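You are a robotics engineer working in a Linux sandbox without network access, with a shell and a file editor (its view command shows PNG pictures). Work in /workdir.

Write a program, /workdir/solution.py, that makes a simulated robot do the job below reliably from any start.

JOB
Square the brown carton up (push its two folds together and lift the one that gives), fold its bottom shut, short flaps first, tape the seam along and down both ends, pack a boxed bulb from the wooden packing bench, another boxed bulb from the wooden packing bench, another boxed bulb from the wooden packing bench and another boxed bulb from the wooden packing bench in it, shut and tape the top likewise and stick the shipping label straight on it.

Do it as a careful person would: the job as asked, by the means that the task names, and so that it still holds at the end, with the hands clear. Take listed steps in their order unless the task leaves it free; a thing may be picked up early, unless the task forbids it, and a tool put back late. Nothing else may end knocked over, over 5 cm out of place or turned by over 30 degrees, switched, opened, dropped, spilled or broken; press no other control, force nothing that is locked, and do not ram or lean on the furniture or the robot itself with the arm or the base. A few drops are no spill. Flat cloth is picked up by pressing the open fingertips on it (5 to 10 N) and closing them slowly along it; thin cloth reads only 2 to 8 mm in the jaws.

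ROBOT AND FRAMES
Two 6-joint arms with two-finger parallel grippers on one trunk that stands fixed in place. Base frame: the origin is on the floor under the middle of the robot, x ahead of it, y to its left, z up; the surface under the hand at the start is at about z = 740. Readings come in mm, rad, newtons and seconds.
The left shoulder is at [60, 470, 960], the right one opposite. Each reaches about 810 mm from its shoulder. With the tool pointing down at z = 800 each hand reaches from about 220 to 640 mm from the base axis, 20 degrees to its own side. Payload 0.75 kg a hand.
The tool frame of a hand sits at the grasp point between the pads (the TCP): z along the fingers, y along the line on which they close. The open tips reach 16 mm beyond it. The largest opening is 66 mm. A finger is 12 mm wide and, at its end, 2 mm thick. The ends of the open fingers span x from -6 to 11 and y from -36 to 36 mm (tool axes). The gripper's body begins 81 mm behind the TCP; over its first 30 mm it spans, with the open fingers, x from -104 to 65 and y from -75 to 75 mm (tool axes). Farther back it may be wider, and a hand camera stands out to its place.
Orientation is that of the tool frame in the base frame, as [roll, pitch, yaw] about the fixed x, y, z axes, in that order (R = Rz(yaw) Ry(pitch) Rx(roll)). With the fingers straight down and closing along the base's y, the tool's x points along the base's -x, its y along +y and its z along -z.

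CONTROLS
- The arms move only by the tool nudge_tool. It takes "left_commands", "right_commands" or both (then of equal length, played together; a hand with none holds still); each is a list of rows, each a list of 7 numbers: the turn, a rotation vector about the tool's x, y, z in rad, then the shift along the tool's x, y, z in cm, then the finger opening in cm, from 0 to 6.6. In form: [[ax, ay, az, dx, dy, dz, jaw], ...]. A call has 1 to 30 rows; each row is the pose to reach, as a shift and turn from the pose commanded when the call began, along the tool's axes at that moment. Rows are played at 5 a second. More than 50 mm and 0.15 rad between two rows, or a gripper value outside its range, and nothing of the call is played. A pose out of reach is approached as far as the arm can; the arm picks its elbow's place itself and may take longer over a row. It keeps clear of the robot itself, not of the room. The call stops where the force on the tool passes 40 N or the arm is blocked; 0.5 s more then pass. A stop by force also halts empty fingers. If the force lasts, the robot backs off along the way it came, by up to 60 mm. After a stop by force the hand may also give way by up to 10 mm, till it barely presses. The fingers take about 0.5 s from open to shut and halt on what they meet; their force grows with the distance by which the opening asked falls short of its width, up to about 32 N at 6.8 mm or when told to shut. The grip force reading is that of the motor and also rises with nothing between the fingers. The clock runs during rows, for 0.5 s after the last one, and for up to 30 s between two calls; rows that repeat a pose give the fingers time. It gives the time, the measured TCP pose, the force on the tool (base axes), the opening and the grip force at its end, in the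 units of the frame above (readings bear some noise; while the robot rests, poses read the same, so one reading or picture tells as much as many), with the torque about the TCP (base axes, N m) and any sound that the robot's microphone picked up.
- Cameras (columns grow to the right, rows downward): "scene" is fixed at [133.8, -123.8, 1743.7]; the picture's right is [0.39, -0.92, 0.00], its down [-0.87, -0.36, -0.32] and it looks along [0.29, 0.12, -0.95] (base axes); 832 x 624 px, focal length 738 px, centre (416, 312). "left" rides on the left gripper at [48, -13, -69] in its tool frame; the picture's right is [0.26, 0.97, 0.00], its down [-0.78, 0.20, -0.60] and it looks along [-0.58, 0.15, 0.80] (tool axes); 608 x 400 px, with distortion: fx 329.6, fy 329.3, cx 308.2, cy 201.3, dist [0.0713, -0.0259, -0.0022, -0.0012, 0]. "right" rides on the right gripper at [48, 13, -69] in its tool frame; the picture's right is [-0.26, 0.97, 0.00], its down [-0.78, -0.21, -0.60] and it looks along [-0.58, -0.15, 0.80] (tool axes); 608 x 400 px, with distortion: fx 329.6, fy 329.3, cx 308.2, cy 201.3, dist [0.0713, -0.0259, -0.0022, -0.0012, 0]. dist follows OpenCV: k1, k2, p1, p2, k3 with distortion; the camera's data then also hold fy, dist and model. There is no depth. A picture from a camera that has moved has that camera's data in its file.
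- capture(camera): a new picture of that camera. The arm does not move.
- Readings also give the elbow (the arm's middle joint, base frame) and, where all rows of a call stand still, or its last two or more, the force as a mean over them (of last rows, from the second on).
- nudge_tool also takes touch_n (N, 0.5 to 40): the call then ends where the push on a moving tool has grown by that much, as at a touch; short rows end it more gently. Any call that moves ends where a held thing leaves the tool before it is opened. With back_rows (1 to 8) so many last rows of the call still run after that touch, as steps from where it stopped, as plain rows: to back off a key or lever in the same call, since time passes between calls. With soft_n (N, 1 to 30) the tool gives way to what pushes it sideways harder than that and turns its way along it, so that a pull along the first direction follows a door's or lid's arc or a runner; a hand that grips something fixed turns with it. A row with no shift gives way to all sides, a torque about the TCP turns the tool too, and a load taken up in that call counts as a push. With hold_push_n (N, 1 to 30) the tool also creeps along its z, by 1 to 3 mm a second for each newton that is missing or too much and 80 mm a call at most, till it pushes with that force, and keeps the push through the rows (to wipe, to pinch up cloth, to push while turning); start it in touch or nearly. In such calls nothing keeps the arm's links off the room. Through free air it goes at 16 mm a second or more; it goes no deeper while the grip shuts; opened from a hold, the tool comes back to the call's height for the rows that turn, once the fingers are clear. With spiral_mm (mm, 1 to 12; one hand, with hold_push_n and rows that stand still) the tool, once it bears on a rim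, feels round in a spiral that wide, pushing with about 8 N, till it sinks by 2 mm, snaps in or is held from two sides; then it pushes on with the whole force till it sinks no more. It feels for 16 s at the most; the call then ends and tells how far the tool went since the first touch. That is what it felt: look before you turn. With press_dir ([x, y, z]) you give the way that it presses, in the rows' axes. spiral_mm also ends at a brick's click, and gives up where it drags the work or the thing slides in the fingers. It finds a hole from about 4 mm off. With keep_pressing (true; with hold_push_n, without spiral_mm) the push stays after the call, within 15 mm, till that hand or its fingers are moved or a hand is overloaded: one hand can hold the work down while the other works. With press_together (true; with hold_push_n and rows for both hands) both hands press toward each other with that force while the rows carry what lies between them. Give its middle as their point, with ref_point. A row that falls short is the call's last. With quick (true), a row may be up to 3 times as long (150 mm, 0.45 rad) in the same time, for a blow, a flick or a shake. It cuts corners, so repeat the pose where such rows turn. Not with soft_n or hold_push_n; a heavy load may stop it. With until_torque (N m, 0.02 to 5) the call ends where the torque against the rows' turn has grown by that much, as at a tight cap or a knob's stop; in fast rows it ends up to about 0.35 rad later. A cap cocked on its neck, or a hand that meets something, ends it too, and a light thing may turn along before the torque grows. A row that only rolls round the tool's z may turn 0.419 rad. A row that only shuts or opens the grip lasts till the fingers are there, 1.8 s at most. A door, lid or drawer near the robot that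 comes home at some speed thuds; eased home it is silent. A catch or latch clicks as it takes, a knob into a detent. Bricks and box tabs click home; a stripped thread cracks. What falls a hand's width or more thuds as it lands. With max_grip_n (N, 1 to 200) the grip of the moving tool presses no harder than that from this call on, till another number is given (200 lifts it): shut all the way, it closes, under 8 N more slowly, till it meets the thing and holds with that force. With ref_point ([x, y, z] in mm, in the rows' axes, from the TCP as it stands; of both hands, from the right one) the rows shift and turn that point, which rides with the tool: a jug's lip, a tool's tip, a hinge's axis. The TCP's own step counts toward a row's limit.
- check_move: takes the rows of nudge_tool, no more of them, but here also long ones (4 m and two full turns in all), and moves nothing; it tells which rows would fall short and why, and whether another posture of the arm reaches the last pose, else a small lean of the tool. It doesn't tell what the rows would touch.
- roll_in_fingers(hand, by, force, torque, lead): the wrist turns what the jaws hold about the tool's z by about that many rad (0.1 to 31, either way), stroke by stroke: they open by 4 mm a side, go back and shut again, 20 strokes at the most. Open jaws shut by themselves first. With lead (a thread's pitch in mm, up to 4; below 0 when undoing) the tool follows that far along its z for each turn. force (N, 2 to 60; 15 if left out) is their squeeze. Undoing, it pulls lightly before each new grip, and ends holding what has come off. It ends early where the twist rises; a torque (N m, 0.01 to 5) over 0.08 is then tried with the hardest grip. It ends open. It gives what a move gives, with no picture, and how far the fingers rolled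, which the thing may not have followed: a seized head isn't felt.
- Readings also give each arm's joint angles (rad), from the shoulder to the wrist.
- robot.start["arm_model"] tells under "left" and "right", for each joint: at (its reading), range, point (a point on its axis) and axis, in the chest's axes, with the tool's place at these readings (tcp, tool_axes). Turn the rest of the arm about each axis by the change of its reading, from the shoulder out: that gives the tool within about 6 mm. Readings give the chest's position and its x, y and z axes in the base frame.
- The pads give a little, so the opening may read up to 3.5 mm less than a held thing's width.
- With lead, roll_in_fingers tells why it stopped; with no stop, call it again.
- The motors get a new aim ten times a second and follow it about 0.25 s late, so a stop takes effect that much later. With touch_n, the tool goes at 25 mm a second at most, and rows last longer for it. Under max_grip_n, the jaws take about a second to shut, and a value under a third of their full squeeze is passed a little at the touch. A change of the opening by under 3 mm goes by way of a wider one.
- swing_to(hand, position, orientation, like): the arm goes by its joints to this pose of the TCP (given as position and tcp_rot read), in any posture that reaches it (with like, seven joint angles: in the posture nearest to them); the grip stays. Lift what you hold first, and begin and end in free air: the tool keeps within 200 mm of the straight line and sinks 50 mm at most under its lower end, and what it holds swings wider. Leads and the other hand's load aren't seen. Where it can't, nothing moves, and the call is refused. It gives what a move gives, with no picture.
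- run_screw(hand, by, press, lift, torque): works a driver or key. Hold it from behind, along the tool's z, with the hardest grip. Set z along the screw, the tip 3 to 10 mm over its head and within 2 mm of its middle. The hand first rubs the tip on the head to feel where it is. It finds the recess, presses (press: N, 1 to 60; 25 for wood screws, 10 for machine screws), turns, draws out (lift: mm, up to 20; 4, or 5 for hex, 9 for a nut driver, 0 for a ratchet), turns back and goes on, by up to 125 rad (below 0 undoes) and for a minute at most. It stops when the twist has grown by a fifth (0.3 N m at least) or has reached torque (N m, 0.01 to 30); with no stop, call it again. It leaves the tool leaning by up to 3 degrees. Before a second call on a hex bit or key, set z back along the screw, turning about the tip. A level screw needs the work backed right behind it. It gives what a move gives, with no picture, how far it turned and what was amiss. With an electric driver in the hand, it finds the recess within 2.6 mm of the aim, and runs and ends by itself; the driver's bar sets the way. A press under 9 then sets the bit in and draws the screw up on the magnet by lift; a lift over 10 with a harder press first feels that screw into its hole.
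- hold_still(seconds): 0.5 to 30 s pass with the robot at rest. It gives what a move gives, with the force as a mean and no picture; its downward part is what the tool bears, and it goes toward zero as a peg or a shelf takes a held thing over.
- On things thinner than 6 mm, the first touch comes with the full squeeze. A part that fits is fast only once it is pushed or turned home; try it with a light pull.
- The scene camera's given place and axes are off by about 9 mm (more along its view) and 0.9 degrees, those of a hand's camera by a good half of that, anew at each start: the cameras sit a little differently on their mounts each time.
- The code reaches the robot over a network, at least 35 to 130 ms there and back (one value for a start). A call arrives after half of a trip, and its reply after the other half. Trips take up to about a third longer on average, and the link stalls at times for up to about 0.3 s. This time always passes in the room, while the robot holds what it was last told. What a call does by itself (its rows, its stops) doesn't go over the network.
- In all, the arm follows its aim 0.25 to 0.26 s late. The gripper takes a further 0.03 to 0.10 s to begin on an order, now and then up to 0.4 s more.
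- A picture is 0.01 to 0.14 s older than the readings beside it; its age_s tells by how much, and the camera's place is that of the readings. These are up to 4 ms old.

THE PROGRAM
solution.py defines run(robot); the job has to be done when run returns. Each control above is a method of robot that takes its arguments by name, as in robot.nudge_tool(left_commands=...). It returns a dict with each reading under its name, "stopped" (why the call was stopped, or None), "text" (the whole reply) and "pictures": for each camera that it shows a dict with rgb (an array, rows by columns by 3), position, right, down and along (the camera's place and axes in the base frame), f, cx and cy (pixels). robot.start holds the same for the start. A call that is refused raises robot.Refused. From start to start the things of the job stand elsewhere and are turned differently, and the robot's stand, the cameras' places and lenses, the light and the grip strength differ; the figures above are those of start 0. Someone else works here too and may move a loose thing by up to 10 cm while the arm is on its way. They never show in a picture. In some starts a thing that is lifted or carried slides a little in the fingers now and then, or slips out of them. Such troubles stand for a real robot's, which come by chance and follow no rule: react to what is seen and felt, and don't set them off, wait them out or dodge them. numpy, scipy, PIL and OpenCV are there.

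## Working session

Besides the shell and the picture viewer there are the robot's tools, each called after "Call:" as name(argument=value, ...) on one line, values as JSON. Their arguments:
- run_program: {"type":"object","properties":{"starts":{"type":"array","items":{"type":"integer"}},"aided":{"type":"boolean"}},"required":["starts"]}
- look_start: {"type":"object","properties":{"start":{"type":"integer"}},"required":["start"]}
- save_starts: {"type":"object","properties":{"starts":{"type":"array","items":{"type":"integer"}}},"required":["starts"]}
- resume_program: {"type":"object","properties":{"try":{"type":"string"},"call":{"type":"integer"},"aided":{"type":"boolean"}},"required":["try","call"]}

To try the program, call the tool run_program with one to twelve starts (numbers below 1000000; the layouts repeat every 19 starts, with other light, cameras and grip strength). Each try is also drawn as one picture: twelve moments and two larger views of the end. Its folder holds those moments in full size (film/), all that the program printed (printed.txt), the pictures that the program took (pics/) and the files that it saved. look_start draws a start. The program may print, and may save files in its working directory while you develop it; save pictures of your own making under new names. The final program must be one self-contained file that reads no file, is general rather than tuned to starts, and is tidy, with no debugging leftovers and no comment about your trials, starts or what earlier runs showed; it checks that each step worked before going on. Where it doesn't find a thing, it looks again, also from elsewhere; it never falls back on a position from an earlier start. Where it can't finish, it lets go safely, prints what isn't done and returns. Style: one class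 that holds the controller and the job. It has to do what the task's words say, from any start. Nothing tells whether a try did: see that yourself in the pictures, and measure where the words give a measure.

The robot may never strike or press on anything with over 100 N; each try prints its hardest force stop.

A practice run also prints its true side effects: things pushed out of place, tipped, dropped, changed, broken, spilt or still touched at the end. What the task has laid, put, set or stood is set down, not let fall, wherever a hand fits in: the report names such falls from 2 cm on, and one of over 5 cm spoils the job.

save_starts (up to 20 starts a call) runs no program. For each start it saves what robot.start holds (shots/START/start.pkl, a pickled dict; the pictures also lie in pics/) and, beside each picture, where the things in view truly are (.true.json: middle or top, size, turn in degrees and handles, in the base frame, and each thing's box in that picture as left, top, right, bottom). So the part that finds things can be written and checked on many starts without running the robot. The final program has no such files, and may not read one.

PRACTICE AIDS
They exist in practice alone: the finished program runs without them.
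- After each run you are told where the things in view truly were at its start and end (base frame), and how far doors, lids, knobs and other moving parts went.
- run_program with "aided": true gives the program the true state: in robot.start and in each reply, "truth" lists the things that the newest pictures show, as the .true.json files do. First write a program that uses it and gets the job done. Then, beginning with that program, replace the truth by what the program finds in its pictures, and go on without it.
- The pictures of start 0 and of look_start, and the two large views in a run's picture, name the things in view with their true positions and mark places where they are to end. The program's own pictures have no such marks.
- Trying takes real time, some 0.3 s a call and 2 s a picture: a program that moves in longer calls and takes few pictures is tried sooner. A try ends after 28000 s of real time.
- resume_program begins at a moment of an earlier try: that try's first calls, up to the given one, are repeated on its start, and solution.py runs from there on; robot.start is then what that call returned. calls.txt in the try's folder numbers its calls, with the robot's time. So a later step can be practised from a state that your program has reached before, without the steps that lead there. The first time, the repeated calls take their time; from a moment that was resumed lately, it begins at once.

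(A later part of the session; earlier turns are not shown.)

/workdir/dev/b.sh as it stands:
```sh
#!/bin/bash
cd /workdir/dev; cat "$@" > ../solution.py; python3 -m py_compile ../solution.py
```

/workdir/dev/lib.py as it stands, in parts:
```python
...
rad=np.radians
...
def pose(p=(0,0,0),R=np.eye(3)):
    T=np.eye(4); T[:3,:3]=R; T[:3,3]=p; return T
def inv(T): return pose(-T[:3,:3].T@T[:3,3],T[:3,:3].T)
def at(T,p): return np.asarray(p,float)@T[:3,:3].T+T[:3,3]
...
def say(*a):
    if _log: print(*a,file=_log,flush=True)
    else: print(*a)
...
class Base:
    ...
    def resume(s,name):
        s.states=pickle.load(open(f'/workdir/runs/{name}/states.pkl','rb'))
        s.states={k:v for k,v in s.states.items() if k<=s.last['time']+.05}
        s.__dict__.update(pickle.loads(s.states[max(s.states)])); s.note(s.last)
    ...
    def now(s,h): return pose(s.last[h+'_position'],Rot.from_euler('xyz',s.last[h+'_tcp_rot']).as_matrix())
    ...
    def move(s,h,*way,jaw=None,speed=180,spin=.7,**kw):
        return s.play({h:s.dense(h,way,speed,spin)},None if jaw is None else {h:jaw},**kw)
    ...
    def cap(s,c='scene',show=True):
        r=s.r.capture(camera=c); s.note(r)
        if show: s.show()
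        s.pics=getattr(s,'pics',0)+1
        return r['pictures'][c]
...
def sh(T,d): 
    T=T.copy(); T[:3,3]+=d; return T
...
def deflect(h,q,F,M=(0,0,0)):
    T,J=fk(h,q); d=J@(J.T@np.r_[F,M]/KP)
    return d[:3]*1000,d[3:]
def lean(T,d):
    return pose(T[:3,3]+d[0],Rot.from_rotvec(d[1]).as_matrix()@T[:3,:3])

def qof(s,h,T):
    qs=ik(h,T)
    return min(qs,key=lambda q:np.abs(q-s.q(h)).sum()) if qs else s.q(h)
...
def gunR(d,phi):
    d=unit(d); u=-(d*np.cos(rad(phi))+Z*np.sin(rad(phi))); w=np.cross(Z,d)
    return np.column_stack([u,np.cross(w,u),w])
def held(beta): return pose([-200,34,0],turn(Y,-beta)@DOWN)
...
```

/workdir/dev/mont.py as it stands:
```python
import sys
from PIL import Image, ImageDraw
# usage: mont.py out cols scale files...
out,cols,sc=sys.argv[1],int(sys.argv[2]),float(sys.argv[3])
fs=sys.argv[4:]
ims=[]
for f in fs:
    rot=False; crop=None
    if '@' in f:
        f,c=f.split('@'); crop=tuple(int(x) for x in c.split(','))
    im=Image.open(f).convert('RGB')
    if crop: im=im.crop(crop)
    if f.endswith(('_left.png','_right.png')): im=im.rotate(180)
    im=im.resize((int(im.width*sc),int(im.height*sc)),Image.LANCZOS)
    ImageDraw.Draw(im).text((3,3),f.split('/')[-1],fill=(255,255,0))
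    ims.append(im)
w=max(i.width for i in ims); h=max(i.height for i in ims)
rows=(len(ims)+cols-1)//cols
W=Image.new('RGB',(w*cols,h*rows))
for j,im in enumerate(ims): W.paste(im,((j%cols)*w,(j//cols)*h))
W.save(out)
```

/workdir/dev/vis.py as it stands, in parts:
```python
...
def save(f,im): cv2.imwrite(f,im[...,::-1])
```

Call:
resume_program(try="038_start10", call=132, aided=true)

```text
start 10: the program ran to its end; ended at 276 s after 16 calls; force stops 0; side effects: bulb carton back bottom is still touched; bulb carton front bottom is still touched; tape gun is still touched; picture: runs/040_start10/film.png
truly, at the start (base frame, mm): brown carton middle [390.0, -40.0, 742.0], turned -90.0 degrees; boxed bulb middle [467.0, 173.0, 764.0], turned 148.0 degrees; brown carton inside top [340.0, -40.0, 823.0], turned -90.0 degrees; boxed bulb middle [309.0, 265.0, 764.0], turned -4.0 degrees; boxed bulb middle [435.0, 264.0, 764.0], turned 5.0 degrees; boxed bulb middle [303.0, 170.0, 764.0], turned 3.0 degrees; shipping label middle [575.0, 215.0, 815.0], turned -90.0 degrees; brown carton left bottom flap middle [298.0, 0.0, 748.0], turned to 0.0 degrees (shut 90.0, open 0.0); brown carton front bottom flap middle [294.0, -40.0, 742.0], turned to 0.0 degrees (shut 90.0, open 0.0); label feeder middle [601.0, 215.0, 777.0], turned -90.0 degrees; brown carton left wall middle [390.0, 0.0, 748.0], turned to 2.0 degrees (shut 90.0, open 0.0); brown carton back bottom flap middle [294.0, -200.0, 751.0], turned to 0.0 degrees (shut 90.0, open 0.0); brown carton back wall middle [390.0, -200.0, 751.0], turned to 178.0 degrees (shut 90.0, open 0.0); brown carton left top flap middle [482.0, 0.0, 748.0], turned to 0.0 degrees (shut 90.0, open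 0.0); brown carton front top flap middle [486.0, -40.0, 742.0], turned to 0.0 degrees (shut 90.0, open 0.0); brown carton back top flap middle [486.0, -200.0, 751.0], turned to 0.0 degrees (shut 90.0, open 0.0)
truly, at the end (base frame, mm): brown carton middle [308.0, -9.0, 876.0], turned -89.0 degrees; boxed bulb middle [275.0, 376.0, 764.0], turned 88.0 degrees; brown carton inside top [389.0, -8.0, 926.0], turned -89.0 degrees; boxed bulb middle [420.0, 376.0, 764.0], turned 89.0 degrees; boxed bulb middle [491.0, 377.0, 764.0], turned -94.0 degrees; boxed bulb middle [348.0, 374.0, 764.0], turned 89.0 degrees; shipping label middle [575.0, 215.0, 815.0], turned -90.0 degrees; brown carton left bottom flap middle [389.0, 73.0, 928.0], turned to 90.0 degrees (shut 90.0, open 0.0); brown carton left wall middle [388.0, 114.0, 876.0], turned to 89.9 degrees (shut 90.0, open 0.0); red tape gun middle [380.0, -147.0, 1045.0], turned 99.0 degrees; brown carton front bottom flap middle [348.0, -9.0, 932.0], turned to 90.3 degrees (shut 90.0, open 0.0); brown carton back bottom flap middle [431.0, -8.0, 933.0], turned to 89.0 degrees (shut 90.0, open 0.0); brown carton back wall middle [471.0, -7.0, 876.0], turned to 90.1 degrees (shut 90.0, open 0.0); brown carton right bottom flap middle [390.0, -89.0, 928.0], turned to 90.0 degrees (shut 90.0, open 0.0); brown carton front top flap middle [306.0, -9.0, 780.0], turned to -1.9 degrees (shut 90.0, open 0.0); brown carton right wall middle [391.0, -130.0, 876.0], turned to 89.9 degrees (shut 90.0, open 0.0)
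truly, parts that move: brown carton left bottom flap turns from 90 (shut) to 0 (open) degrees: 0 at the start, 0 to 90 on the way, 90 at the end; brown carton front bottom flap turns from 90 (shut) to 0 (open) degrees: 0 at the start, 0 to 90.3 on the way, 90.3 at the end; brown carton left wall turns from 90 (shut) to 0 (open) degrees: 2 at the start, 2 to 89.9 on the way, 89.9 at the end; brown carton back bottom flap turns from 90 (shut) to 0 (open) degrees: 0 at the start, 0 to 89.1 on the way, 89 at the end; brown carton back wall turns from 90 (shut) to 0 (open) degrees: 178 at the start, 90.1 to 178 on the way, 90.1 at the end; brown carton left top flap turns from 90 (shut) to 0 (open) degrees: 0 at the start, 0 to 0 on the way, 0 at the end; brown carton front top flap turns from 90 (shut) to 0 (open) degrees: 0 at the start, -1.9 to 0 on the way, -1.9 at the end; brown carton back top flap turns from 90 (shut) to 0 (open) degrees: 0 at the start, 0 to 0 on the way, 0 at the end
```

```bash
cd /workdir; cat runs/040*/log.txt; ls runs/040*/pics | grep png
```

```text
t259.7 r p[382 -290 1058] e[-7 -5 -9] F[-2 -1 -5] j21.8
   T: bbf=89 carton[307, -9, 876] y-89 t90 fbf=90 ftf=-2 gun[372, -277, 989] y103 t85 label[575, 215, 815] y-90 t0 lbf=90 lw=90 rbf=90
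t261.3 r p[384 -268 1059] e[-6 -7 -8] F[-3 -2 -6] j21.8
   T: gun[374, -255, 989] y102 t85
AT -146 [ 380.28 -152.36  891.88]
   T: carton[308, -9, 876] y-89 t90
t263.4 r p[389 -309 1059] e[-0 -4 -8] F[3 1 -3] j21.8
   T: gun[379, -295, 989] y102 t85
t266.1 r p[387 -310 1130] e[-2 -4 -12] F[-1 -0 -5] j21.8
   T: gun[376, -296, 1060] y103 t85
   T: gun[376, -296, 1061] y103 t85
t268.3 r p[384 -258 1134] e[-5 -8 -8] F[-3 -2 -5] j21.8
   T: gun[374, -245, 1064] y103 t85
t270.1 r p[385 -224 1135] e[-4 -8 -7] F[-2 -2 -6] j21.8
   T: gun[375, -212, 1065] y103 t85
   T: gun[375, -212, 1064] y103 t85
t272.6 r p[389 -219 1114] e[-0 -4 2] F[2 -0 2] j22.1
   T: gun[380, -202, 1045] y99 t85
t275.4 r p[388 -163 1114] e[-1 -7 2] F[-2 -3 0] j22.1
   T: gun[380, -147, 1045] y99 t85
174_scene.png
176_scene.png
178_scene.png
180_scene.png
182_scene.png
184_scene.png
186_scene.png
187_left.png
```

```bash
cd /workdir; python3 dev/mont.py /tmp/m.png 2 1.6 runs/040*/pics/{182,184,186}_scene.png@330,200,830,620 runs/040*/pics/187_left.png; ls runs/040*/ runs/040*/film
```

```text
runs/040_start10/:
calls.txt
film
film.png
log.txt
pics
printed.txt
rec.pkl
solution.py
states.pkl

runs/040_start10/film:
00_238s.png
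01_257s.png
02_261s.png
03_261s.png
04_263s.png
05_266s.png
06_268s.png
07_270s.png
08_273s.png
09_273s.png
10_276s.png
11_276s.pngTraceback (most recent call last):
  File "/workdir/dev/mont.py", line 11, in <module>
    im=Image.open(f).convert('RGB')
       ~~~~~~~~~~^^^
    fp = builtins.open(filename, "rb")
FileNotFoundError: [Errno 2] No such file or directory: 'runs/040*/pics/182_scene.png'
```

View /tmp/m.png

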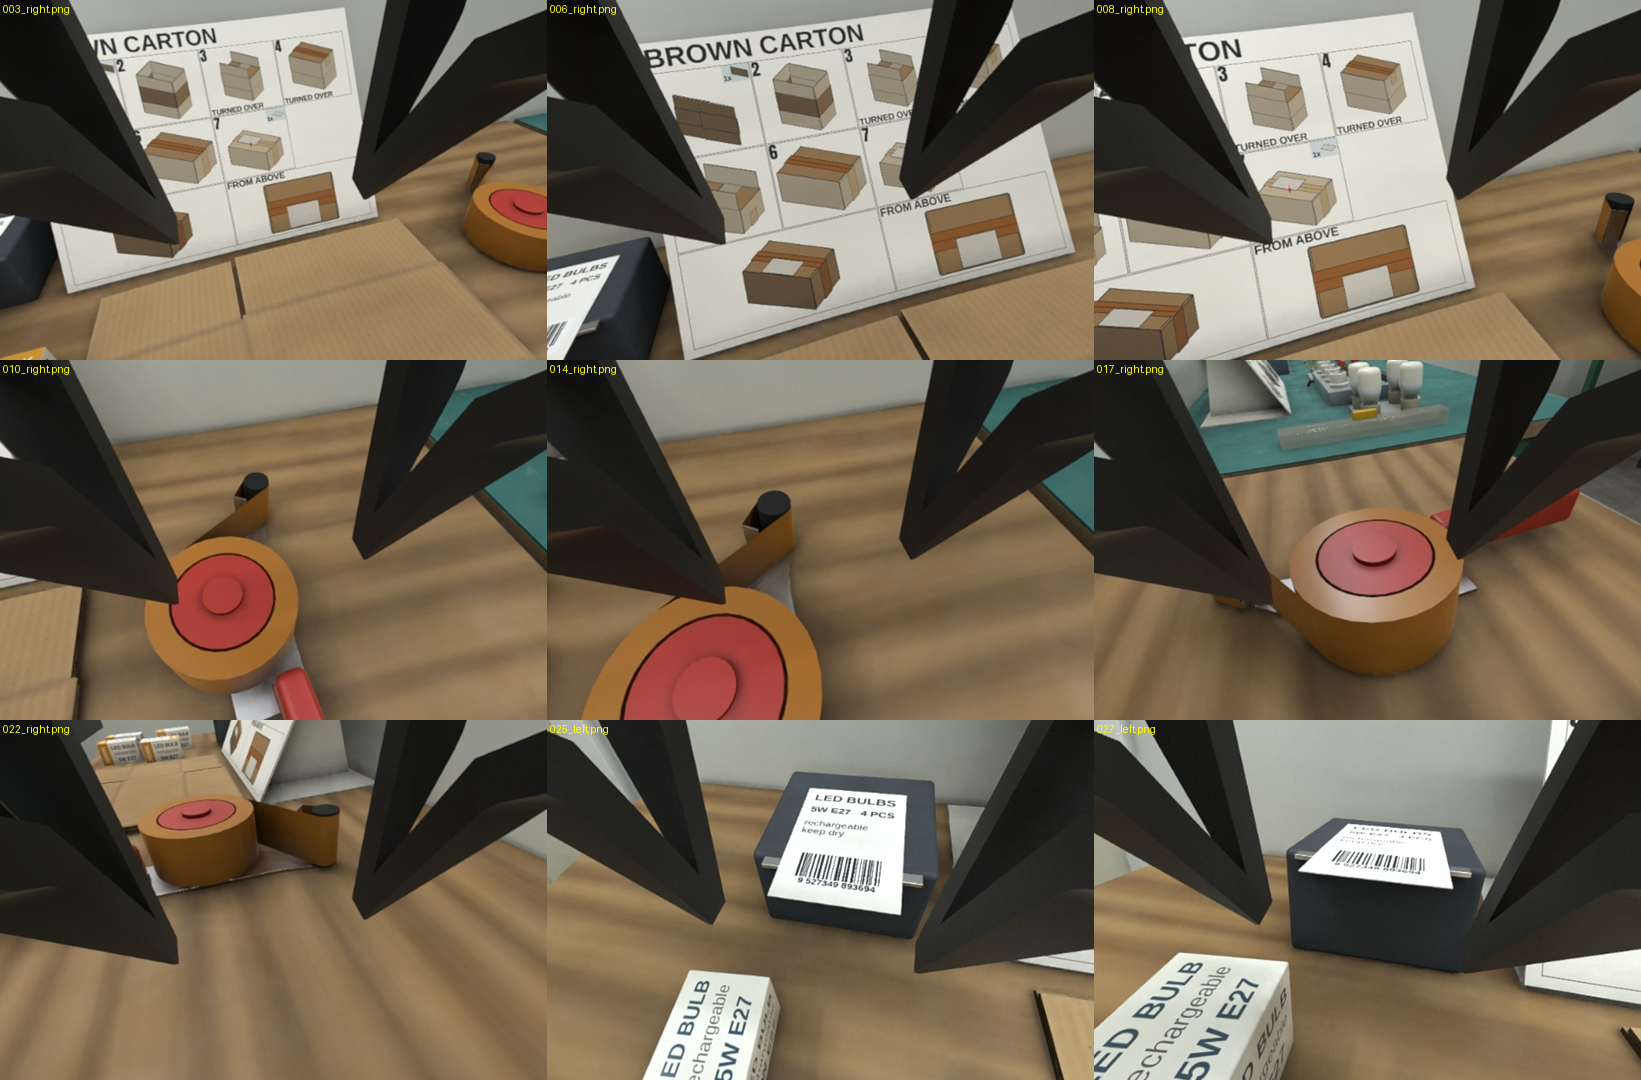

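```bash
cd /workdir; cat > dev/m.py <<'E'
#!/usr/bin/env python3
import sys,glob,os
from PIL import Image, ImageDraw
# m.py run cols scale crop|- ids... (ids: number, 'all', 'scene', 'left', 'right', or a file name in the run)
run,cols,sc,crop=sys.argv[1],int(sys.argv[2]),float(sys.argv[3]),sys.argv[4]
d=sorted(glob.glob(f'/workdir/runs/{run}_*'))[0] if run!='last' else sorted(glob.glob('/workdir/runs/*'))[-1]
if os.path.exists('/tmp/m.png'): os.remove('/tmp/m.png')
fs=[]
for i in sys.argv[5:]:
    if i.isdigit(): fs+=glob.glob(f'{d}/pics/{int(i):03d}_*.png')
    elif i=='all': fs+=sorted(glob.glob(f'{d}/pics/*.png'))
    elif i in('scene','left','right'): fs+=sorted(glob.glob(f'{d}/pics/*{i}.png'))
    else: fs+=sorted(glob.glob(f'{d}/{i}'))
ims=[]
for f in fs:
    im=Image.open(f).convert('RGB')
    if f.endswith(('_left.png','_right.png')): im=im.rotate(180)
    elif crop!='-': im=im.crop(tuple(int(x) for x in crop.split(',')))
    im=im.resize((int(im.width*sc),int(im.height*sc)),Image.LANCZOS)
    ImageDraw.Draw(im).text((3,3),f.split('/')[-1],fill=(255,255,0)); ims.append(im)
w=max(i.width for i in ims); h=max(i.height for i in ims)
W=Image.new('RGB',(w*min(cols,len(ims)),h*((len(ims)+cols-1)//cols)))
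for j,im in enumerate(ims): W.paste(im,((j%cols)*w,(j//cols)*h))
W.save('/tmp/m.png'); print(W.size)
E
chmod +x dev/m.py; dev/m.py 040 2 1 330,200,830,600 182 184 186 187
```

```text
(1216, 800)
```

View /tmp/m.png

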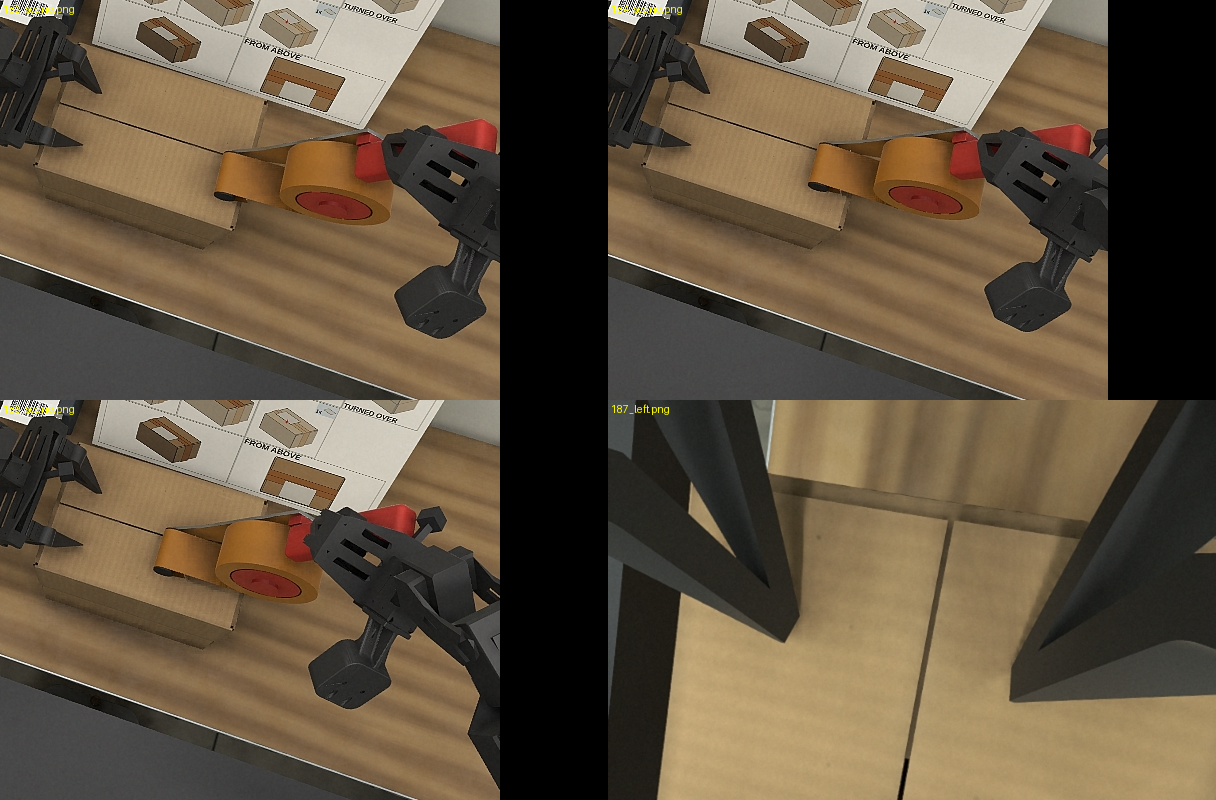

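```bash
cd /workdir; cat > dev/e10.py <<'E'
def go(robot):
    s=Base(robot); s.resume('038_start10'); s.lax=1
    H=held(67)
    W=lambda y,z,phi,x=395: pose([x,y,z],gunR(Y,phi))@H
    s.cap('right')
    for y in (-138,-130,-122,-114):
        s.move('right',W(-170,900,115),speed=60)
        s.move('right',W(y,900,115),speed=25); say('AT',y,(s.now('right')@inv(H))[:3,3])
        s.move('right',W(-200,910,115),speed=40); s.cap()
    s.cap('right')
    s.move('right',W(-190,975,115),speed=40); s.cap()
    s.move('right',W(-100,975,115),speed=40)
    s.move('right',W(-100,940,115),speed=20)
    s.move('right',W(-40,940,115),speed=30); s.cap('right')
    s.move('right',W(-100,1020,115),W(-220,1020,115),speed=60); s.cap()
E
dev/b.sh lib.py e10.py
```

```text
(no output)
```

Call:
resume_program(try="038_start10", call=132, aided=true)

```text
start 10: the program ran to its end; ended at 300 s after 26 calls; force stops 0; side effects: bulb carton back bottom is still touched; bulb carton front bottom is still touched; tape gun is still touched; picture: runs/041_start10/film.png
truly, at the start (base frame, mm): brown carton middle [390.0, -40.0, 742.0], turned -90.0 degrees; boxed bulb middle [467.0, 173.0, 764.0], turned 148.0 degrees; brown carton inside top [340.0, -40.0, 823.0], turned -90.0 degrees; boxed bulb middle [309.0, 265.0, 764.0], turned -4.0 degrees; boxed bulb middle [435.0, 264.0, 764.0], turned 5.0 degrees; boxed bulb middle [303.0, 170.0, 764.0], turned 3.0 degrees; shipping label middle [575.0, 215.0, 815.0], turned -90.0 degrees; brown carton left bottom flap middle [298.0, 0.0, 748.0], turned to 0.0 degrees (shut 90.0, open 0.0); brown carton front bottom flap middle [294.0, -40.0, 742.0], turned to 0.0 degrees (shut 90.0, open 0.0); label feeder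 middle [601.0, 215.0, 777.0], turned -90.0 degrees; brown carton left wall middle [390.0, 0.0, 748.0], turned to 2.0 degrees (shut 90.0, open 0.0); brown carton back bottom flap middle [294.0, -200.0, 751.0], turned to 0.0 degrees (shut 90.0, open 0.0); brown carton back wall middle [390.0, -200.0, 751.0], turned to 178.0 degrees (shut 90.0, open 0.0); brown carton left top flap middle [482.0, 0.0, 748.0], turned to 0.0 degrees (shut 90.0, open 0.0); brown carton front top flap middle [486.0, -40.0, 742.0], turned to 0.0 degrees (shut 90.0, open 0.0); brown carton back top flap middle [486.0, -200.0, 751.0], turned to 0.0 degrees (shut 90.0, open 0.0)
truly, at the end (base frame, mm): brown carton middle [308.0, -9.0, 876.0], turned -90.0 degrees; boxed bulb middle [275.0, 376.0, 764.0], turned 88.0 degrees; brown carton inside top [390.0, -8.0, 926.0], turned -90.0 degrees; boxed bulb middle [420.0, 376.0, 764.0], turned 89.0 degrees; boxed bulb middle [491.0, 377.0, 764.0], turned -94.0 degrees; boxed bulb middle [348.0, 374.0, 764.0], turned 89.0 degrees; shipping label middle [575.0, 215.0, 815.0], turned -90.0 degrees; brown carton left bottom flap middle [389.0, 73.0, 928.0], turned to 90.0 degrees (shut 90.0, open 0.0); brown carton left wall middle [389.0, 114.0, 876.0], turned to 90.0 degrees (shut 90.0, open 0.0); brown carton front bottom flap middle [349.0, -9.0, 932.0], turned to 90.3 degrees (shut 90.0, open 0.0); red tape gun middle [386.0, -326.0, 1108.0], turned 104.0 degrees; brown carton back bottom flap middle [431.0, -8.0, 933.0], turned to 89.0 degrees (shut 90.0, open 0.0); brown carton back wall middle [472.0, -8.0, 876.0], turned to 90.0 degrees (shut 90.0, open 0.0); brown carton right bottom flap middle [390.0, -89.0, 928.0], turned to 90.0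 degrees (shut 90.0, open 0.0); brown carton front top flap middle [306.0, -9.0, 780.0], turned to -2.0 degrees (shut 90.0, open 0.0); brown carton right wall middle [391.0, -130.0, 876.0], turned to 90.0 degrees (shut 90.0, open 0.0)
truly, parts that move: brown carton left bottom flap turns from 90 (shut) to 0 (open) degrees: 0 at the start, 0 to 90 on the way, 90 at the end; brown carton front bottom flap turns from 90 (shut) to 0 (open) degrees: 0 at the start, 0 to 90.3 on the way, 90.3 at the end; brown carton left wall turns from 90 (shut) to 0 (open) degrees: 2 at the start, 2 to 90 on the way, 90 at the end; brown carton back bottom flap turns from 90 (shut) to 0 (open) degrees: 0 at the start, 0 to 89 on the way, 89 at the end; brown carton back wall turns from 90 (shut) to 0 (open) degrees: 178 at the start, 90 to 178 on the way, 90 at the end; brown carton left top flap turns from 90 (shut) to 0 (open) degrees: 0 at the start, 0 to 0 on the way, 0 at the end; brown carton front top flap turns from 90 (shut) to 0 (open) degrees: 0 at the start, -2 to 0 on the way, -2 at the end; brown carton back top flap turns from 90 (shut) to 0 (open) degrees: 0 at the start, 0 to 2.5 on the way, 2.5 at the end
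```

```bash
cd /workdir; cat runs/041*/log.txt; dev/m.py last 3 0.8 330,200,830,600 all
```

```text
   T: bbf=89 carton[307, -9, 876] y-89 t90 fbf=90 ftf=-2 gun[378, -325, 989] y102 t85 label[575, 215, 815] y-90 t0 lbf=90 lw=90 rbf=90
t259.9 r p[390 -290 1059] e[-5 -5 -8] F[-2 -0 -7] j21.8
   T: gun[376, -277, 991] y109 t82
t262.0 r p[391 -262 1060] e[-4 -9 -7] F[-3 -2 -5] j21.8
   T: carton[308, -9, 876] y-89 t90 gun[377, -250, 991] y110 t82
AT -138 [ 388.41 -148.04  892.02]
t264.2 r p[396 -319 1067] e[1 -4 -10] F[3 1 -3] j21.8
   T: gun[382, -305, 998] y110 t82
   T: gun[382, -305, 999] y110 t82
t265.6 r p[392 -291 1066] e[-3 -6 -1] F[-0 -1 -2] j21.8
   T: gun[378, -277, 997] y109 t82
t267.9 r p[393 -259 1058] e[-2 -14 -9] F[-4 -5 -5] j21.8
   T: gun[380, -248, 989] y111 t82
AT -130 [ 391.08 -146.96  889.16]
t270.3 r p[395 -319 1069] e[0 -3 -8] F[3 1 -4] j21.8
   T: gun[381, -305, 1000] y110 t82
t271.7 r p[391 -291 1065] e[-4 -6 -2] F[-1 -1 -4] j21.8
   T: gun[378, -277, 996] y109 t82
t274.4 r p[395 -254 1058] e[-0 -17 -9] F[-2 -6 -4] j21.8
   T: gun[381, -246, 988] y112 t82
AT -122 [ 392.84 -144.26  887.4 ]
t277.0 r p[395 -318 1068] e[-0 -3 -9] F[4 2 -3] j21.8
   T: gun[381, -306, 999] y111 t82
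t278.4 r p[391 -290 1064] e[-4 -5 -2] F[-2 -1 -3] j21.8
   T: gun[377, -278, 996] y110 t82
t281.5 r p[396 -247 1058] e[1 -18 -9] F[-2 -4 -5] j22.4
   T: gun[383, -241, 987] y113 t83
AT -114 [ 394.4  -137.41  887.05]
t284.3 r p[395 -318 1068] e[0 -3 -9] F[3 1 -4] j22.4
   T: gun[383, -309, 997] y108 t83
   T: btf=2
t287.1 r p[393 -312 1132] e[-2 -7 -10] F[-2 -1 -6] j22.4
   T: gun[381, -302, 1062] y108 t83
t290.3 r p[392 -224 1135] e[-3 -8 -7] F[-3 -1 -6] j22.4
   T: gun[379, -216, 1064] y109 t83
t292.7 r p[396 -219 1107] e[1 -4 0] F[3 -0 4] j22.4
   T: carton[308, -9, 876] y-90 t90 gun[385, -199, 1039] y101 t84
t295.4 r p[394 -162 1108] e[-1 -7 2] F[-3 -2 -1] j22.4
   T: gun[383, -143, 1039] y101 t84
   T: gun[383, -142, 1039] y101 t84
t300.0 r p[398 -342 1177] e[3 -7 -9] F[4 0 -2] j21.8
   T: gun[386, -326, 1107] y104 t84
   T: gun[386, -326, 1108] y104 t84
(1458, 960)
```

View /tmp/m.png

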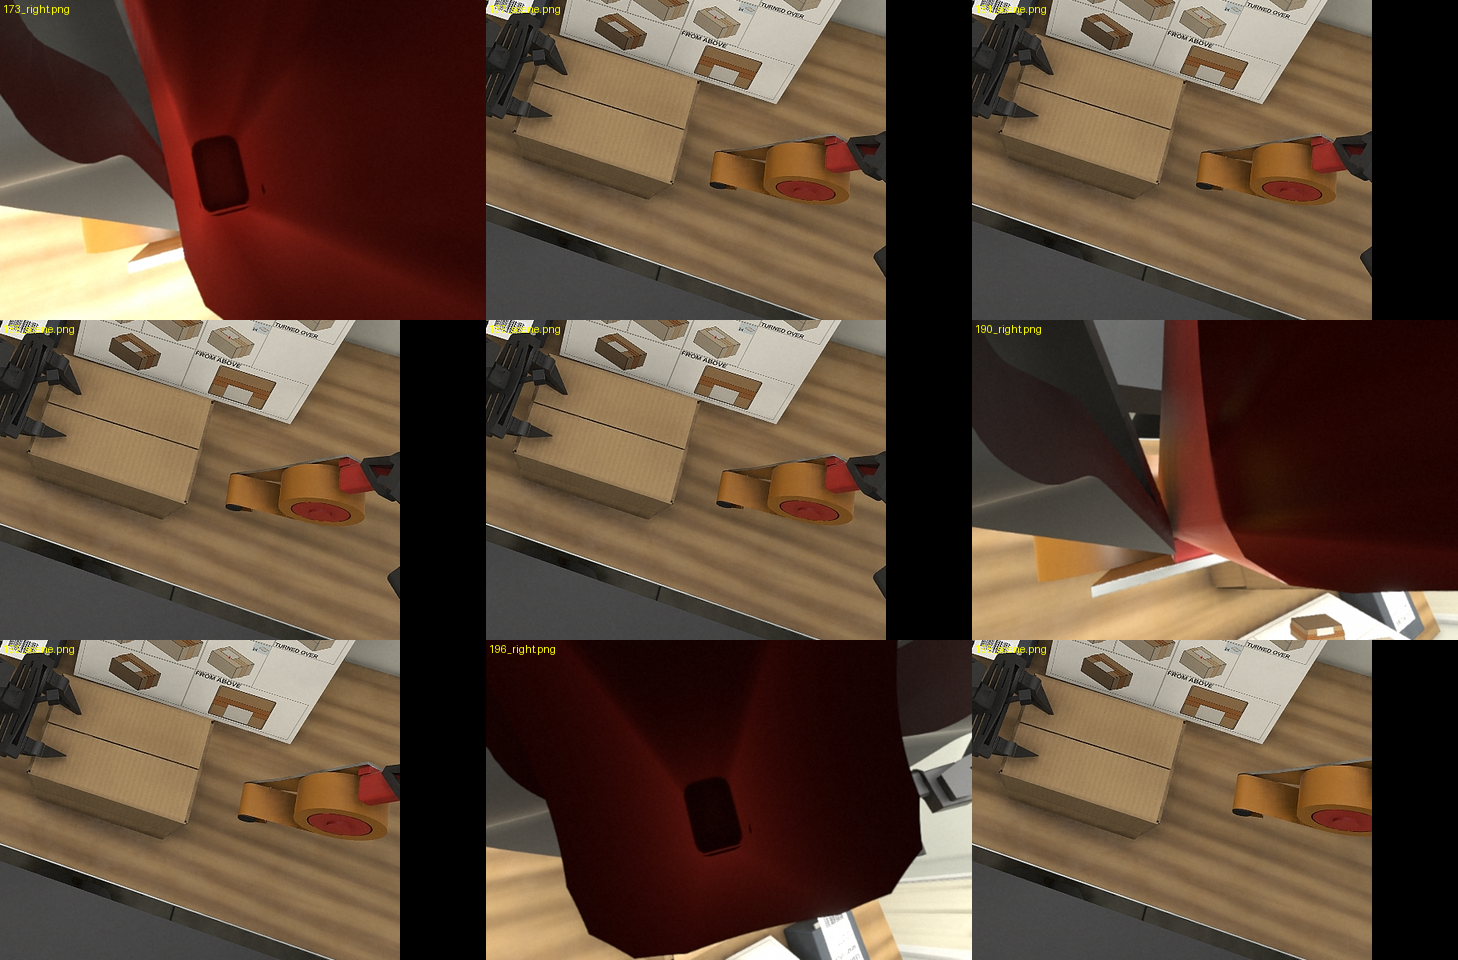

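```bash
cd /workdir; cat > dev/e10.py <<'E'
def go(robot):
    s=Base(robot); s.resume('038_start10'); s.lax=1
    H=held(63)
    W=lambda y,z,phi,x=402: pose([x,y,z],gunR(Y,phi))@H
    s.move('right',W(-170,890,115),speed=60)
    s.move('right',W(-128,890,115),speed=25); say('AT',(s.now('right')@inv(H))[:3,3])
    s.move('right',W(-128,925,115),speed=25); say('AT',(s.now('right')@inv(H))[:3,3])
    s.move('right',W(-170,945,115),speed=40); s.cap()
    s.move('right',W(-150,975,115),speed=40); s.cap()
    s.move('right',W(-100,975,115),speed=40)
    s.move('right',W(-100,940,115),speed=20)
    s.move('right',W(-20,940,115),speed=30); s.cap()
    s.move('right',W(-20,1000,115),speed=60); s.cap()
    s.move('right',W(-20,1000,70),speed=60); s.cap()
E
dev/b.sh lib.py e10.py
```

```text
(no output)
```

Call:
resume_program(try="038_start10", call=132, aided=true)

```text
start 10: the program ran to its end; ended at 280 s after 14 calls; force stops 0; side effects: bulb carton front bottom is still touched; tape gun is still touched; picture: runs/042_start10/film.png
truly, at the start (base frame, mm): brown carton middle [390.0, -40.0, 742.0], turned -90.0 degrees; boxed bulb middle [467.0, 173.0, 764.0], turned 148.0 degrees; brown carton inside top [340.0, -40.0, 823.0], turned -90.0 degrees; boxed bulb middle [309.0, 265.0, 764.0], turned -4.0 degrees; boxed bulb middle [435.0, 264.0, 764.0], turned 5.0 degrees; boxed bulb middle [303.0, 170.0, 764.0], turned 3.0 degrees; shipping label middle [575.0, 215.0, 815.0], turned -90.0 degrees; brown carton left bottom flap middle [298.0, 0.0, 748.0], turned to 0.0 degrees (shut 90.0, open 0.0); brown carton front bottom flap middle [294.0, -40.0, 742.0], turned to 0.0 degrees (shut 90.0, open 0.0); label feeder middle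 [601.0, 215.0, 777.0], turned -90.0 degrees; brown carton left wall middle [390.0, 0.0, 748.0], turned to 2.0 degrees (shut 90.0, open 0.0); brown carton back bottom flap middle [294.0, -200.0, 751.0], turned to 0.0 degrees (shut 90.0, open 0.0); brown carton back wall middle [390.0, -200.0, 751.0], turned to 178.0 degrees (shut 90.0, open 0.0); brown carton left top flap middle [482.0, 0.0, 748.0], turned to 0.0 degrees (shut 90.0, open 0.0); brown carton front top flap middle [486.0, -40.0, 742.0], turned to 0.0 degrees (shut 90.0, open 0.0); brown carton back top flap middle [486.0, -200.0, 751.0], turned to 0.0 degrees (shut 90.0, open 0.0)
truly, at the end (base frame, mm): brown carton middle [308.0, -9.0, 876.0], turned -89.0 degrees; boxed bulb middle [275.0, 376.0, 764.0], turned 88.0 degrees; boxed bulb middle [420.0, 376.0, 764.0], turned 89.0 degrees; boxed bulb middle [491.0, 377.0, 764.0], turned -94.0 degrees; boxed bulb middle [348.0, 374.0, 764.0], turned 89.0 degrees; shipping label middle [575.0, 215.0, 815.0], turned -90.0 degrees; brown carton left bottom flap middle [389.0, 73.0, 928.0], turned to 90.0 degrees (shut 90.0, open 0.0); brown carton left wall middle [389.0, 114.0, 876.0], turned to 90.0 degrees (shut 90.0, open 0.0); red tape gun middle [394.0, -85.0, 1107.0], turned 123.0 degrees; brown carton front bottom flap middle [348.0, -9.0, 932.0], turned to 90.3 degrees (shut 90.0, open 0.0); brown carton back bottom flap middle [431.0, -8.0, 932.0], turned to 90.3 degrees (shut 90.0, open 0.0); brown carton back wall middle [471.0, -7.0, 876.0], turned to 90.0 degrees (shut 90.0, open 0.0); brown carton right bottom flap middle [390.0, -89.0, 928.0], turned to 90.0 degrees (shut 90.0, open 0.0); brown carton front top flap middle [306.0, -9.0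, 780.0], turned to -1.9 degrees (shut 90.0, open 0.0); brown carton right wall middle [391.0, -130.0, 876.0], turned to 90.0 degrees (shut 90.0, open 0.0); label feeder middle [601.0, 215.0, 777.0], turned -90.0 degrees
truly, parts that move: brown carton left bottom flap turns from 90 (shut) to 0 (open) degrees: 0 at the start, 0 to 90 on the way, 90 at the end; brown carton front bottom flap turns from 90 (shut) to 0 (open) degrees: 0 at the start, 0 to 90.3 on the way, 90.3 at the end; brown carton left wall turns from 90 (shut) to 0 (open) degrees: 2 at the start, 2 to 90 on the way, 90 at the end; brown carton back bottom flap turns from 90 (shut) to 0 (open) degrees: 0 at the start, 0 to 90.3 on the way, 90.3 at the end; brown carton back wall turns from 90 (shut) to 0 (open) degrees: 178 at the start, 90 to 178 on the way, 90 at the end; brown carton left top flap turns from 90 (shut) to 0 (open) degrees: 0 at the start, 0 to 0 on the way, 0 at the end; brown carton front top flap turns from 90 (shut) to 0 (open) degrees: 0 at the start, -1.9 to 0 on the way, -1.9 at the end; brown carton back top flap turns from 90 (shut) to 0 (open) degrees: 0 at the start, 0 to 0 on the way, 0 at the end
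ABORT
```

```bash
cd /workdir; cat runs/042*/log.txt; dev/m.py last 3 0.9 330,200,830,600 all
```

```text
t259.7 r p[395 -290 1048] e[-7 -5 -9] F[-2 -1 -5] j21.8
   T: bbf=89 carton[307, -9, 876] y-89 t90 fbf=90 ftf=-2 gun[385, -277, 979] y103 t85 label[575, 215, 815] y-90 t0 lbf=90 lw=90 rbf=90
t262.1 r p[401 -258 1047] e[-1 -14 -10] F[-3 -5 -6] j21.8
   T: carton[308, -9, 876] y-89 t90 gun[392, -247, 977] y102 t85
AT [ 398.18 -146.71  877.27]
t264.2 r p[403 -256 1076] e[1 -13 -15] F[-1 -4 -6] j21.8
   T: gun[393, -246, 1006] y104 t85
AT [ 398.88 -145.42  906.3 ]
t266.0 r p[400 -290 1096] e[-2 -5 -16] F[1 0 -6] j21.8
   T: gun[390, -278, 1026] y104 t84
t267.9 r p[398 -272 1134] e[-4 -7 -8] F[-2 -1 -6] j21.8
   T: gun[389, -259, 1064] y102 t85
t270.1 r p[398 -224 1134] e[-4 -8 -8] F[-3 -1 -6] j21.8
   T: gun[388, -212, 1064] y103 t85
t272.6 r p[402 -219 1109] e[0 -4 2] F[2 -0 4] j22.4
   T: bbf=90 gun[393, -200, 1041] y99 t85
   >> heard: rip
t276.0 r p[400 -142 1110] e[-2 -6 3] F[-2 -2 -2] j22.4
   T: gun[392, -124, 1041] y99 t85
   >> heard: rip, rip
t277.8 r p[400 -143 1161] e[-2 -8 -5] F[-2 -1 -7] j21.8
   T: gun[392, -130, 1091] y99 t86
t279.9 r p[401 -73 1179] e[0 0 0] F[-2 -3 -7] j21.8
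   T: gun[394, -85, 1107] y124 t86
   >> right hand out of reach, approached as far as the arm can: row 6 (row 6: the arm is stretched; short by 5.0 mm and 0.017 rad)
(1350, 720)
```

View /tmp/m.png

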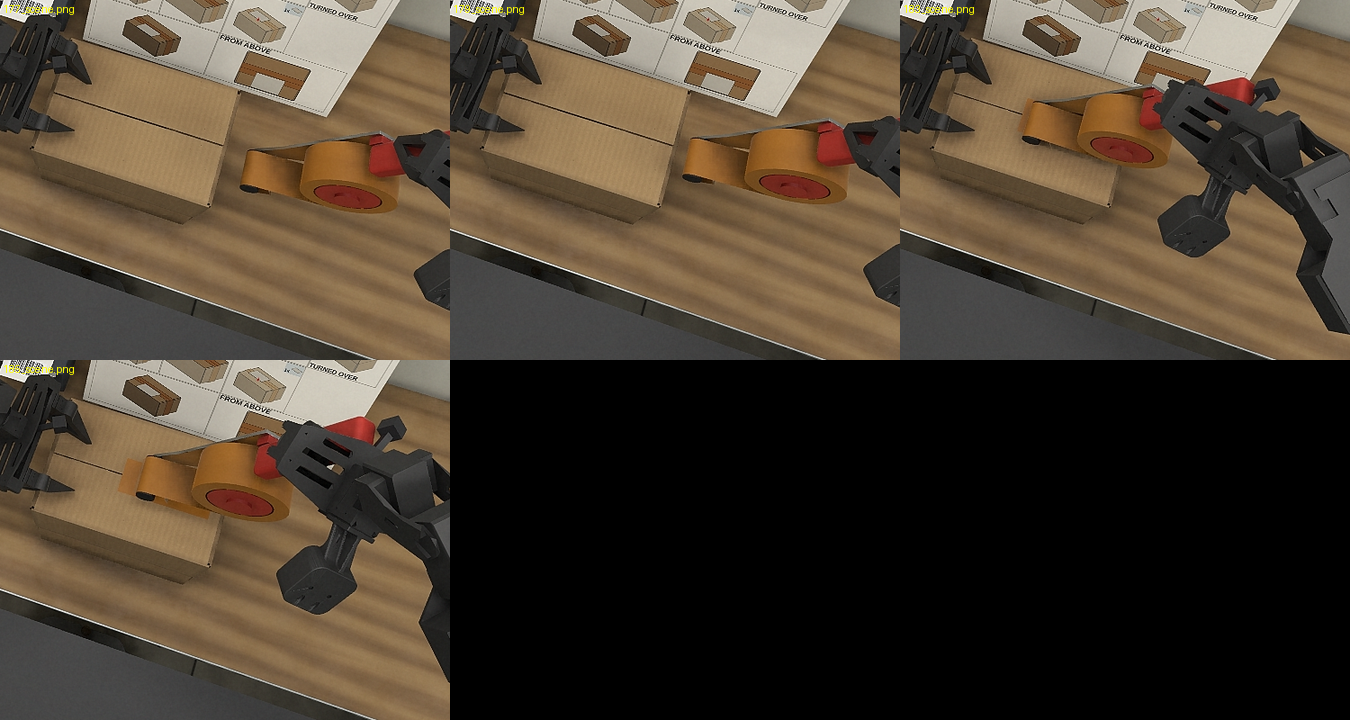

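```bash
cd /workdir; python3 - <<'E'
from PIL import Image
a=Image.open('runs/042_start10/film.png'); print(a.size)
b=Image.open('runs/042_start10/pics/185_scene.png').crop((400,280,640,440)).resize((960,640),Image.LANCZOS)
w,h=a.size
c=a.crop((0,h-620,w,h))
o=Image.new('RGB',(max(w,960),620+640)); o.paste(c,(0,0)); o.paste(b,(0,620)); o.save('/tmp/m.png')
E
```

```text
(1280, 1000)
```

View /tmp/m.png

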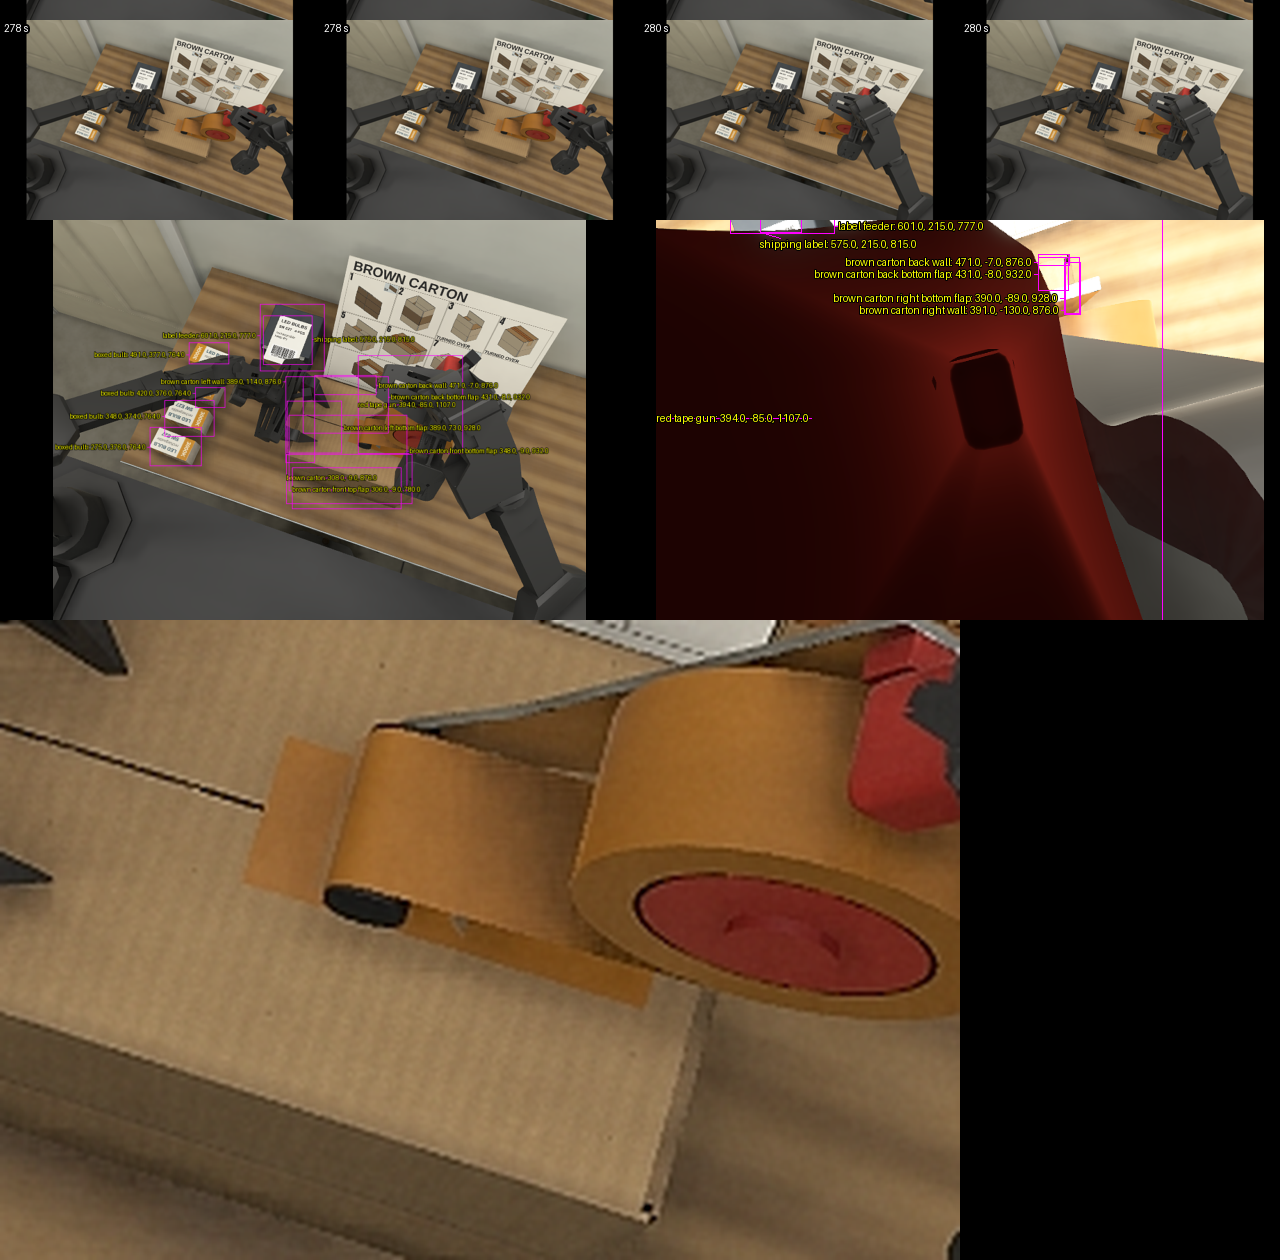

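```bash
cd /workdir; cat >> dev/lib.py <<'E'
def gunT(s,p,phi,F=(0,0,0),beta=63,h='right',d=Y):
    G=pose(p,gunR(d,phi)); T=G@held(beta); F=np.array(F,float); g=np.array([0,0,3.7])
    M=(np.cross(G[:3,3]-T[:3,3],F)+np.cross(at(G,[-105,50,0])-T[:3,3],g))/1000
    return lean(T,deflect(h,qof(s,h,T),F+g,M))
def roller(s,beta=63): return (s.now('right')@inv(held(beta)))[:3,3].round(0)
E
cat > dev/e10.py <<'E'
def go(robot):
    s=Base(robot); s.resume('038_start10'); s.lax=1
    W=lambda y,z,phi,F=(0,0,0),x=402: gunT(s,[x,y,z],phi,F)
    m=lambda *w,speed=30:(s.move('right',*w,speed=speed),say('   roller',roller(s)))
    m(W(-180,880,150),speed=80)
    for F in (2,4,6,8): m(W(-144,880,150,[0,F,0]))
    m(W(-144,905,150,[0,8,0]));m(W(-144,930,150,[0,8,0]))
    m(*[W(-132-12*np.cos(rad(a)),936+12*np.sin(rad(a)),150-a/2,[0,8*np.cos(rad(a)),-8*np.sin(rad(a))]) for a in (0,30,60,90)])
    m(W(-70,948,105,[0,2,-8])); m(W(0,948,105,[0,2,-8])); s.cap()
    s.move('left',sh(s.cmd['left'],[0,20,40]),sh(s.cmd['left'],[0,200,80]),speed=80); s.cap()
    m(W(60,948,105,[0,2,-8]));m(W(105,948,105,[0,2,-8])); s.cap()
    m(W(165,952,115)); s.cap()
    m(W(165,930,115)); s.cap()
    m(W(165,910,115)); s.cap()
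E
dev/b.sh lib.py e10.py
```

```text
(no output)
```

Call:
resume_program(try="038_start10", call=132, aided=true)

```text
start 10: the program ran to its end; ended at 259 s after 1 calls; force stops 0; side effects: bulb carton back bottom is still touched; bulb carton front bottom is still touched; tape gun is still touched; picture: runs/043_start10/film.png
truly, at the start (base frame, mm): brown carton middle [390.0, -40.0, 742.0], turned -90.0 degrees; boxed bulb middle [467.0, 173.0, 764.0], turned 148.0 degrees; brown carton inside top [340.0, -40.0, 823.0], turned -90.0 degrees; boxed bulb middle [309.0, 265.0, 764.0], turned -4.0 degrees; boxed bulb middle [435.0, 264.0, 764.0], turned 5.0 degrees; boxed bulb middle [303.0, 170.0, 764.0], turned 3.0 degrees; shipping label middle [575.0, 215.0, 815.0], turned -90.0 degrees; brown carton left bottom flap middle [298.0, 0.0, 748.0], turned to 0.0 degrees (shut 90.0, open 0.0); brown carton front bottom flap middle [294.0, -40.0, 742.0], turned to 0.0 degrees (shut 90.0, open 0.0); label feeder middle [601.0, 215.0, 777.0], turned -90.0 degrees; brown carton left wall middle [390.0, 0.0, 748.0], turned to 2.0 degrees (shut 90.0, open 0.0); brown carton back bottom flap middle [294.0, -200.0, 751.0], turned to 0.0 degrees (shut 90.0, open 0.0); brown carton back wall middle [390.0, -200.0, 751.0], turned to 178.0 degrees (shut 90.0, open 0.0); brown carton left top flap middle [482.0, 0.0, 748.0], turned to 0.0 degrees (shut 90.0, open 0.0); brown carton front top flap middle [486.0, -40.0, 742.0], turned to 0.0 degrees (shut 90.0, open 0.0); brown carton back top flap middle [486.0, -200.0, 751.0], turned to 0.0 degrees (shut 90.0, open 0.0)
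truly, at the end (base frame, mm): brown carton middle [307.0, -9.0, 876.0], turned -89.0 degrees; boxed bulb middle [275.0, 376.0, 764.0], turned 88.0 degrees; brown carton inside top [389.0, -8.0, 926.0], turned -89.0 degrees; boxed bulb middle [420.0, 376.0, 764.0], turned 89.0 degrees; boxed bulb middle [491.0, 377.0, 764.0], turned -94.0 degrees; boxed bulb middle [348.0, 374.0, 764.0], turned 89.0 degrees; shipping label middle [575.0, 215.0, 815.0], turned -90.0 degrees; brown carton left bottom flap middle [389.0, 73.0, 928.0], turned to 90.0 degrees (shut 90.0, open 0.0); brown carton left wall middle [388.0, 114.0, 876.0], turned to 89.9 degrees (shut 90.0, open 0.0); red tape gun middle [378.0, -322.0, 979.0], turned 100.0 degrees; brown carton front bottom flap middle [348.0, -9.0, 932.0], turned to 90.3 degrees (shut 90.0, open 0.0); brown carton back bottom flap middle [430.0, -8.0, 933.0], turned to 89.0 degrees (shut 90.0, open 0.0); brown carton back wall middle [471.0, -7.0, 876.0], turned to 90.1 degrees (shut 90.0, open 0.0); brown carton right bottom flap middle [390.0, -89.0, 928.0], turned to 90.0 degrees (shut 90.0, open 0.0); brown carton front top flap middle [306.0, -9.0, 780.0], turned to -1.9 degrees (shut 90.0, open 0.0); brown carton right wall middle [391.0, -130.0, 876.0], turned to 89.9 degrees (shut 90.0, open 0.0)
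truly, parts that move: brown carton left bottom flap turns from 90 (shut) to 0 (open) degrees: 0 at the start, 0 to 90 on the way, 90 at the end; brown carton front bottom flap turns from 90 (shut) to 0 (open) degrees: 0 at the start, 0 to 90.3 on the way, 90.3 at the end; brown carton left wall turns from 90 (shut) to 0 (open) degrees: 2 at the start, 2 to 89.9 on the way, 89.9 at the end; brown carton back bottom flap turns from 90 (shut) to 0 (open) degrees: 0 at the start, 0 to 89 on the way, 89 at the end; brown carton back wall turns from 90 (shut) to 0 (open) degrees: 178 at the start, 90.1 to 178 on the way, 90.1 at the end; brown carton left top flap turns from 90 (shut) to 0 (open) degrees: 0 at the start, 0 to 0 on the way, 0 at the end; brown carton front top flap turns from 90 (shut) to 0 (open) degrees: 0 at the start, -1.9 to 0 on the way, -1.9 at the end; brown carton back top flap turns from 90 (shut) to 0 (open) degrees: 0 at the start, 0 to 0 on the way, 0 at the end
ABORT
```

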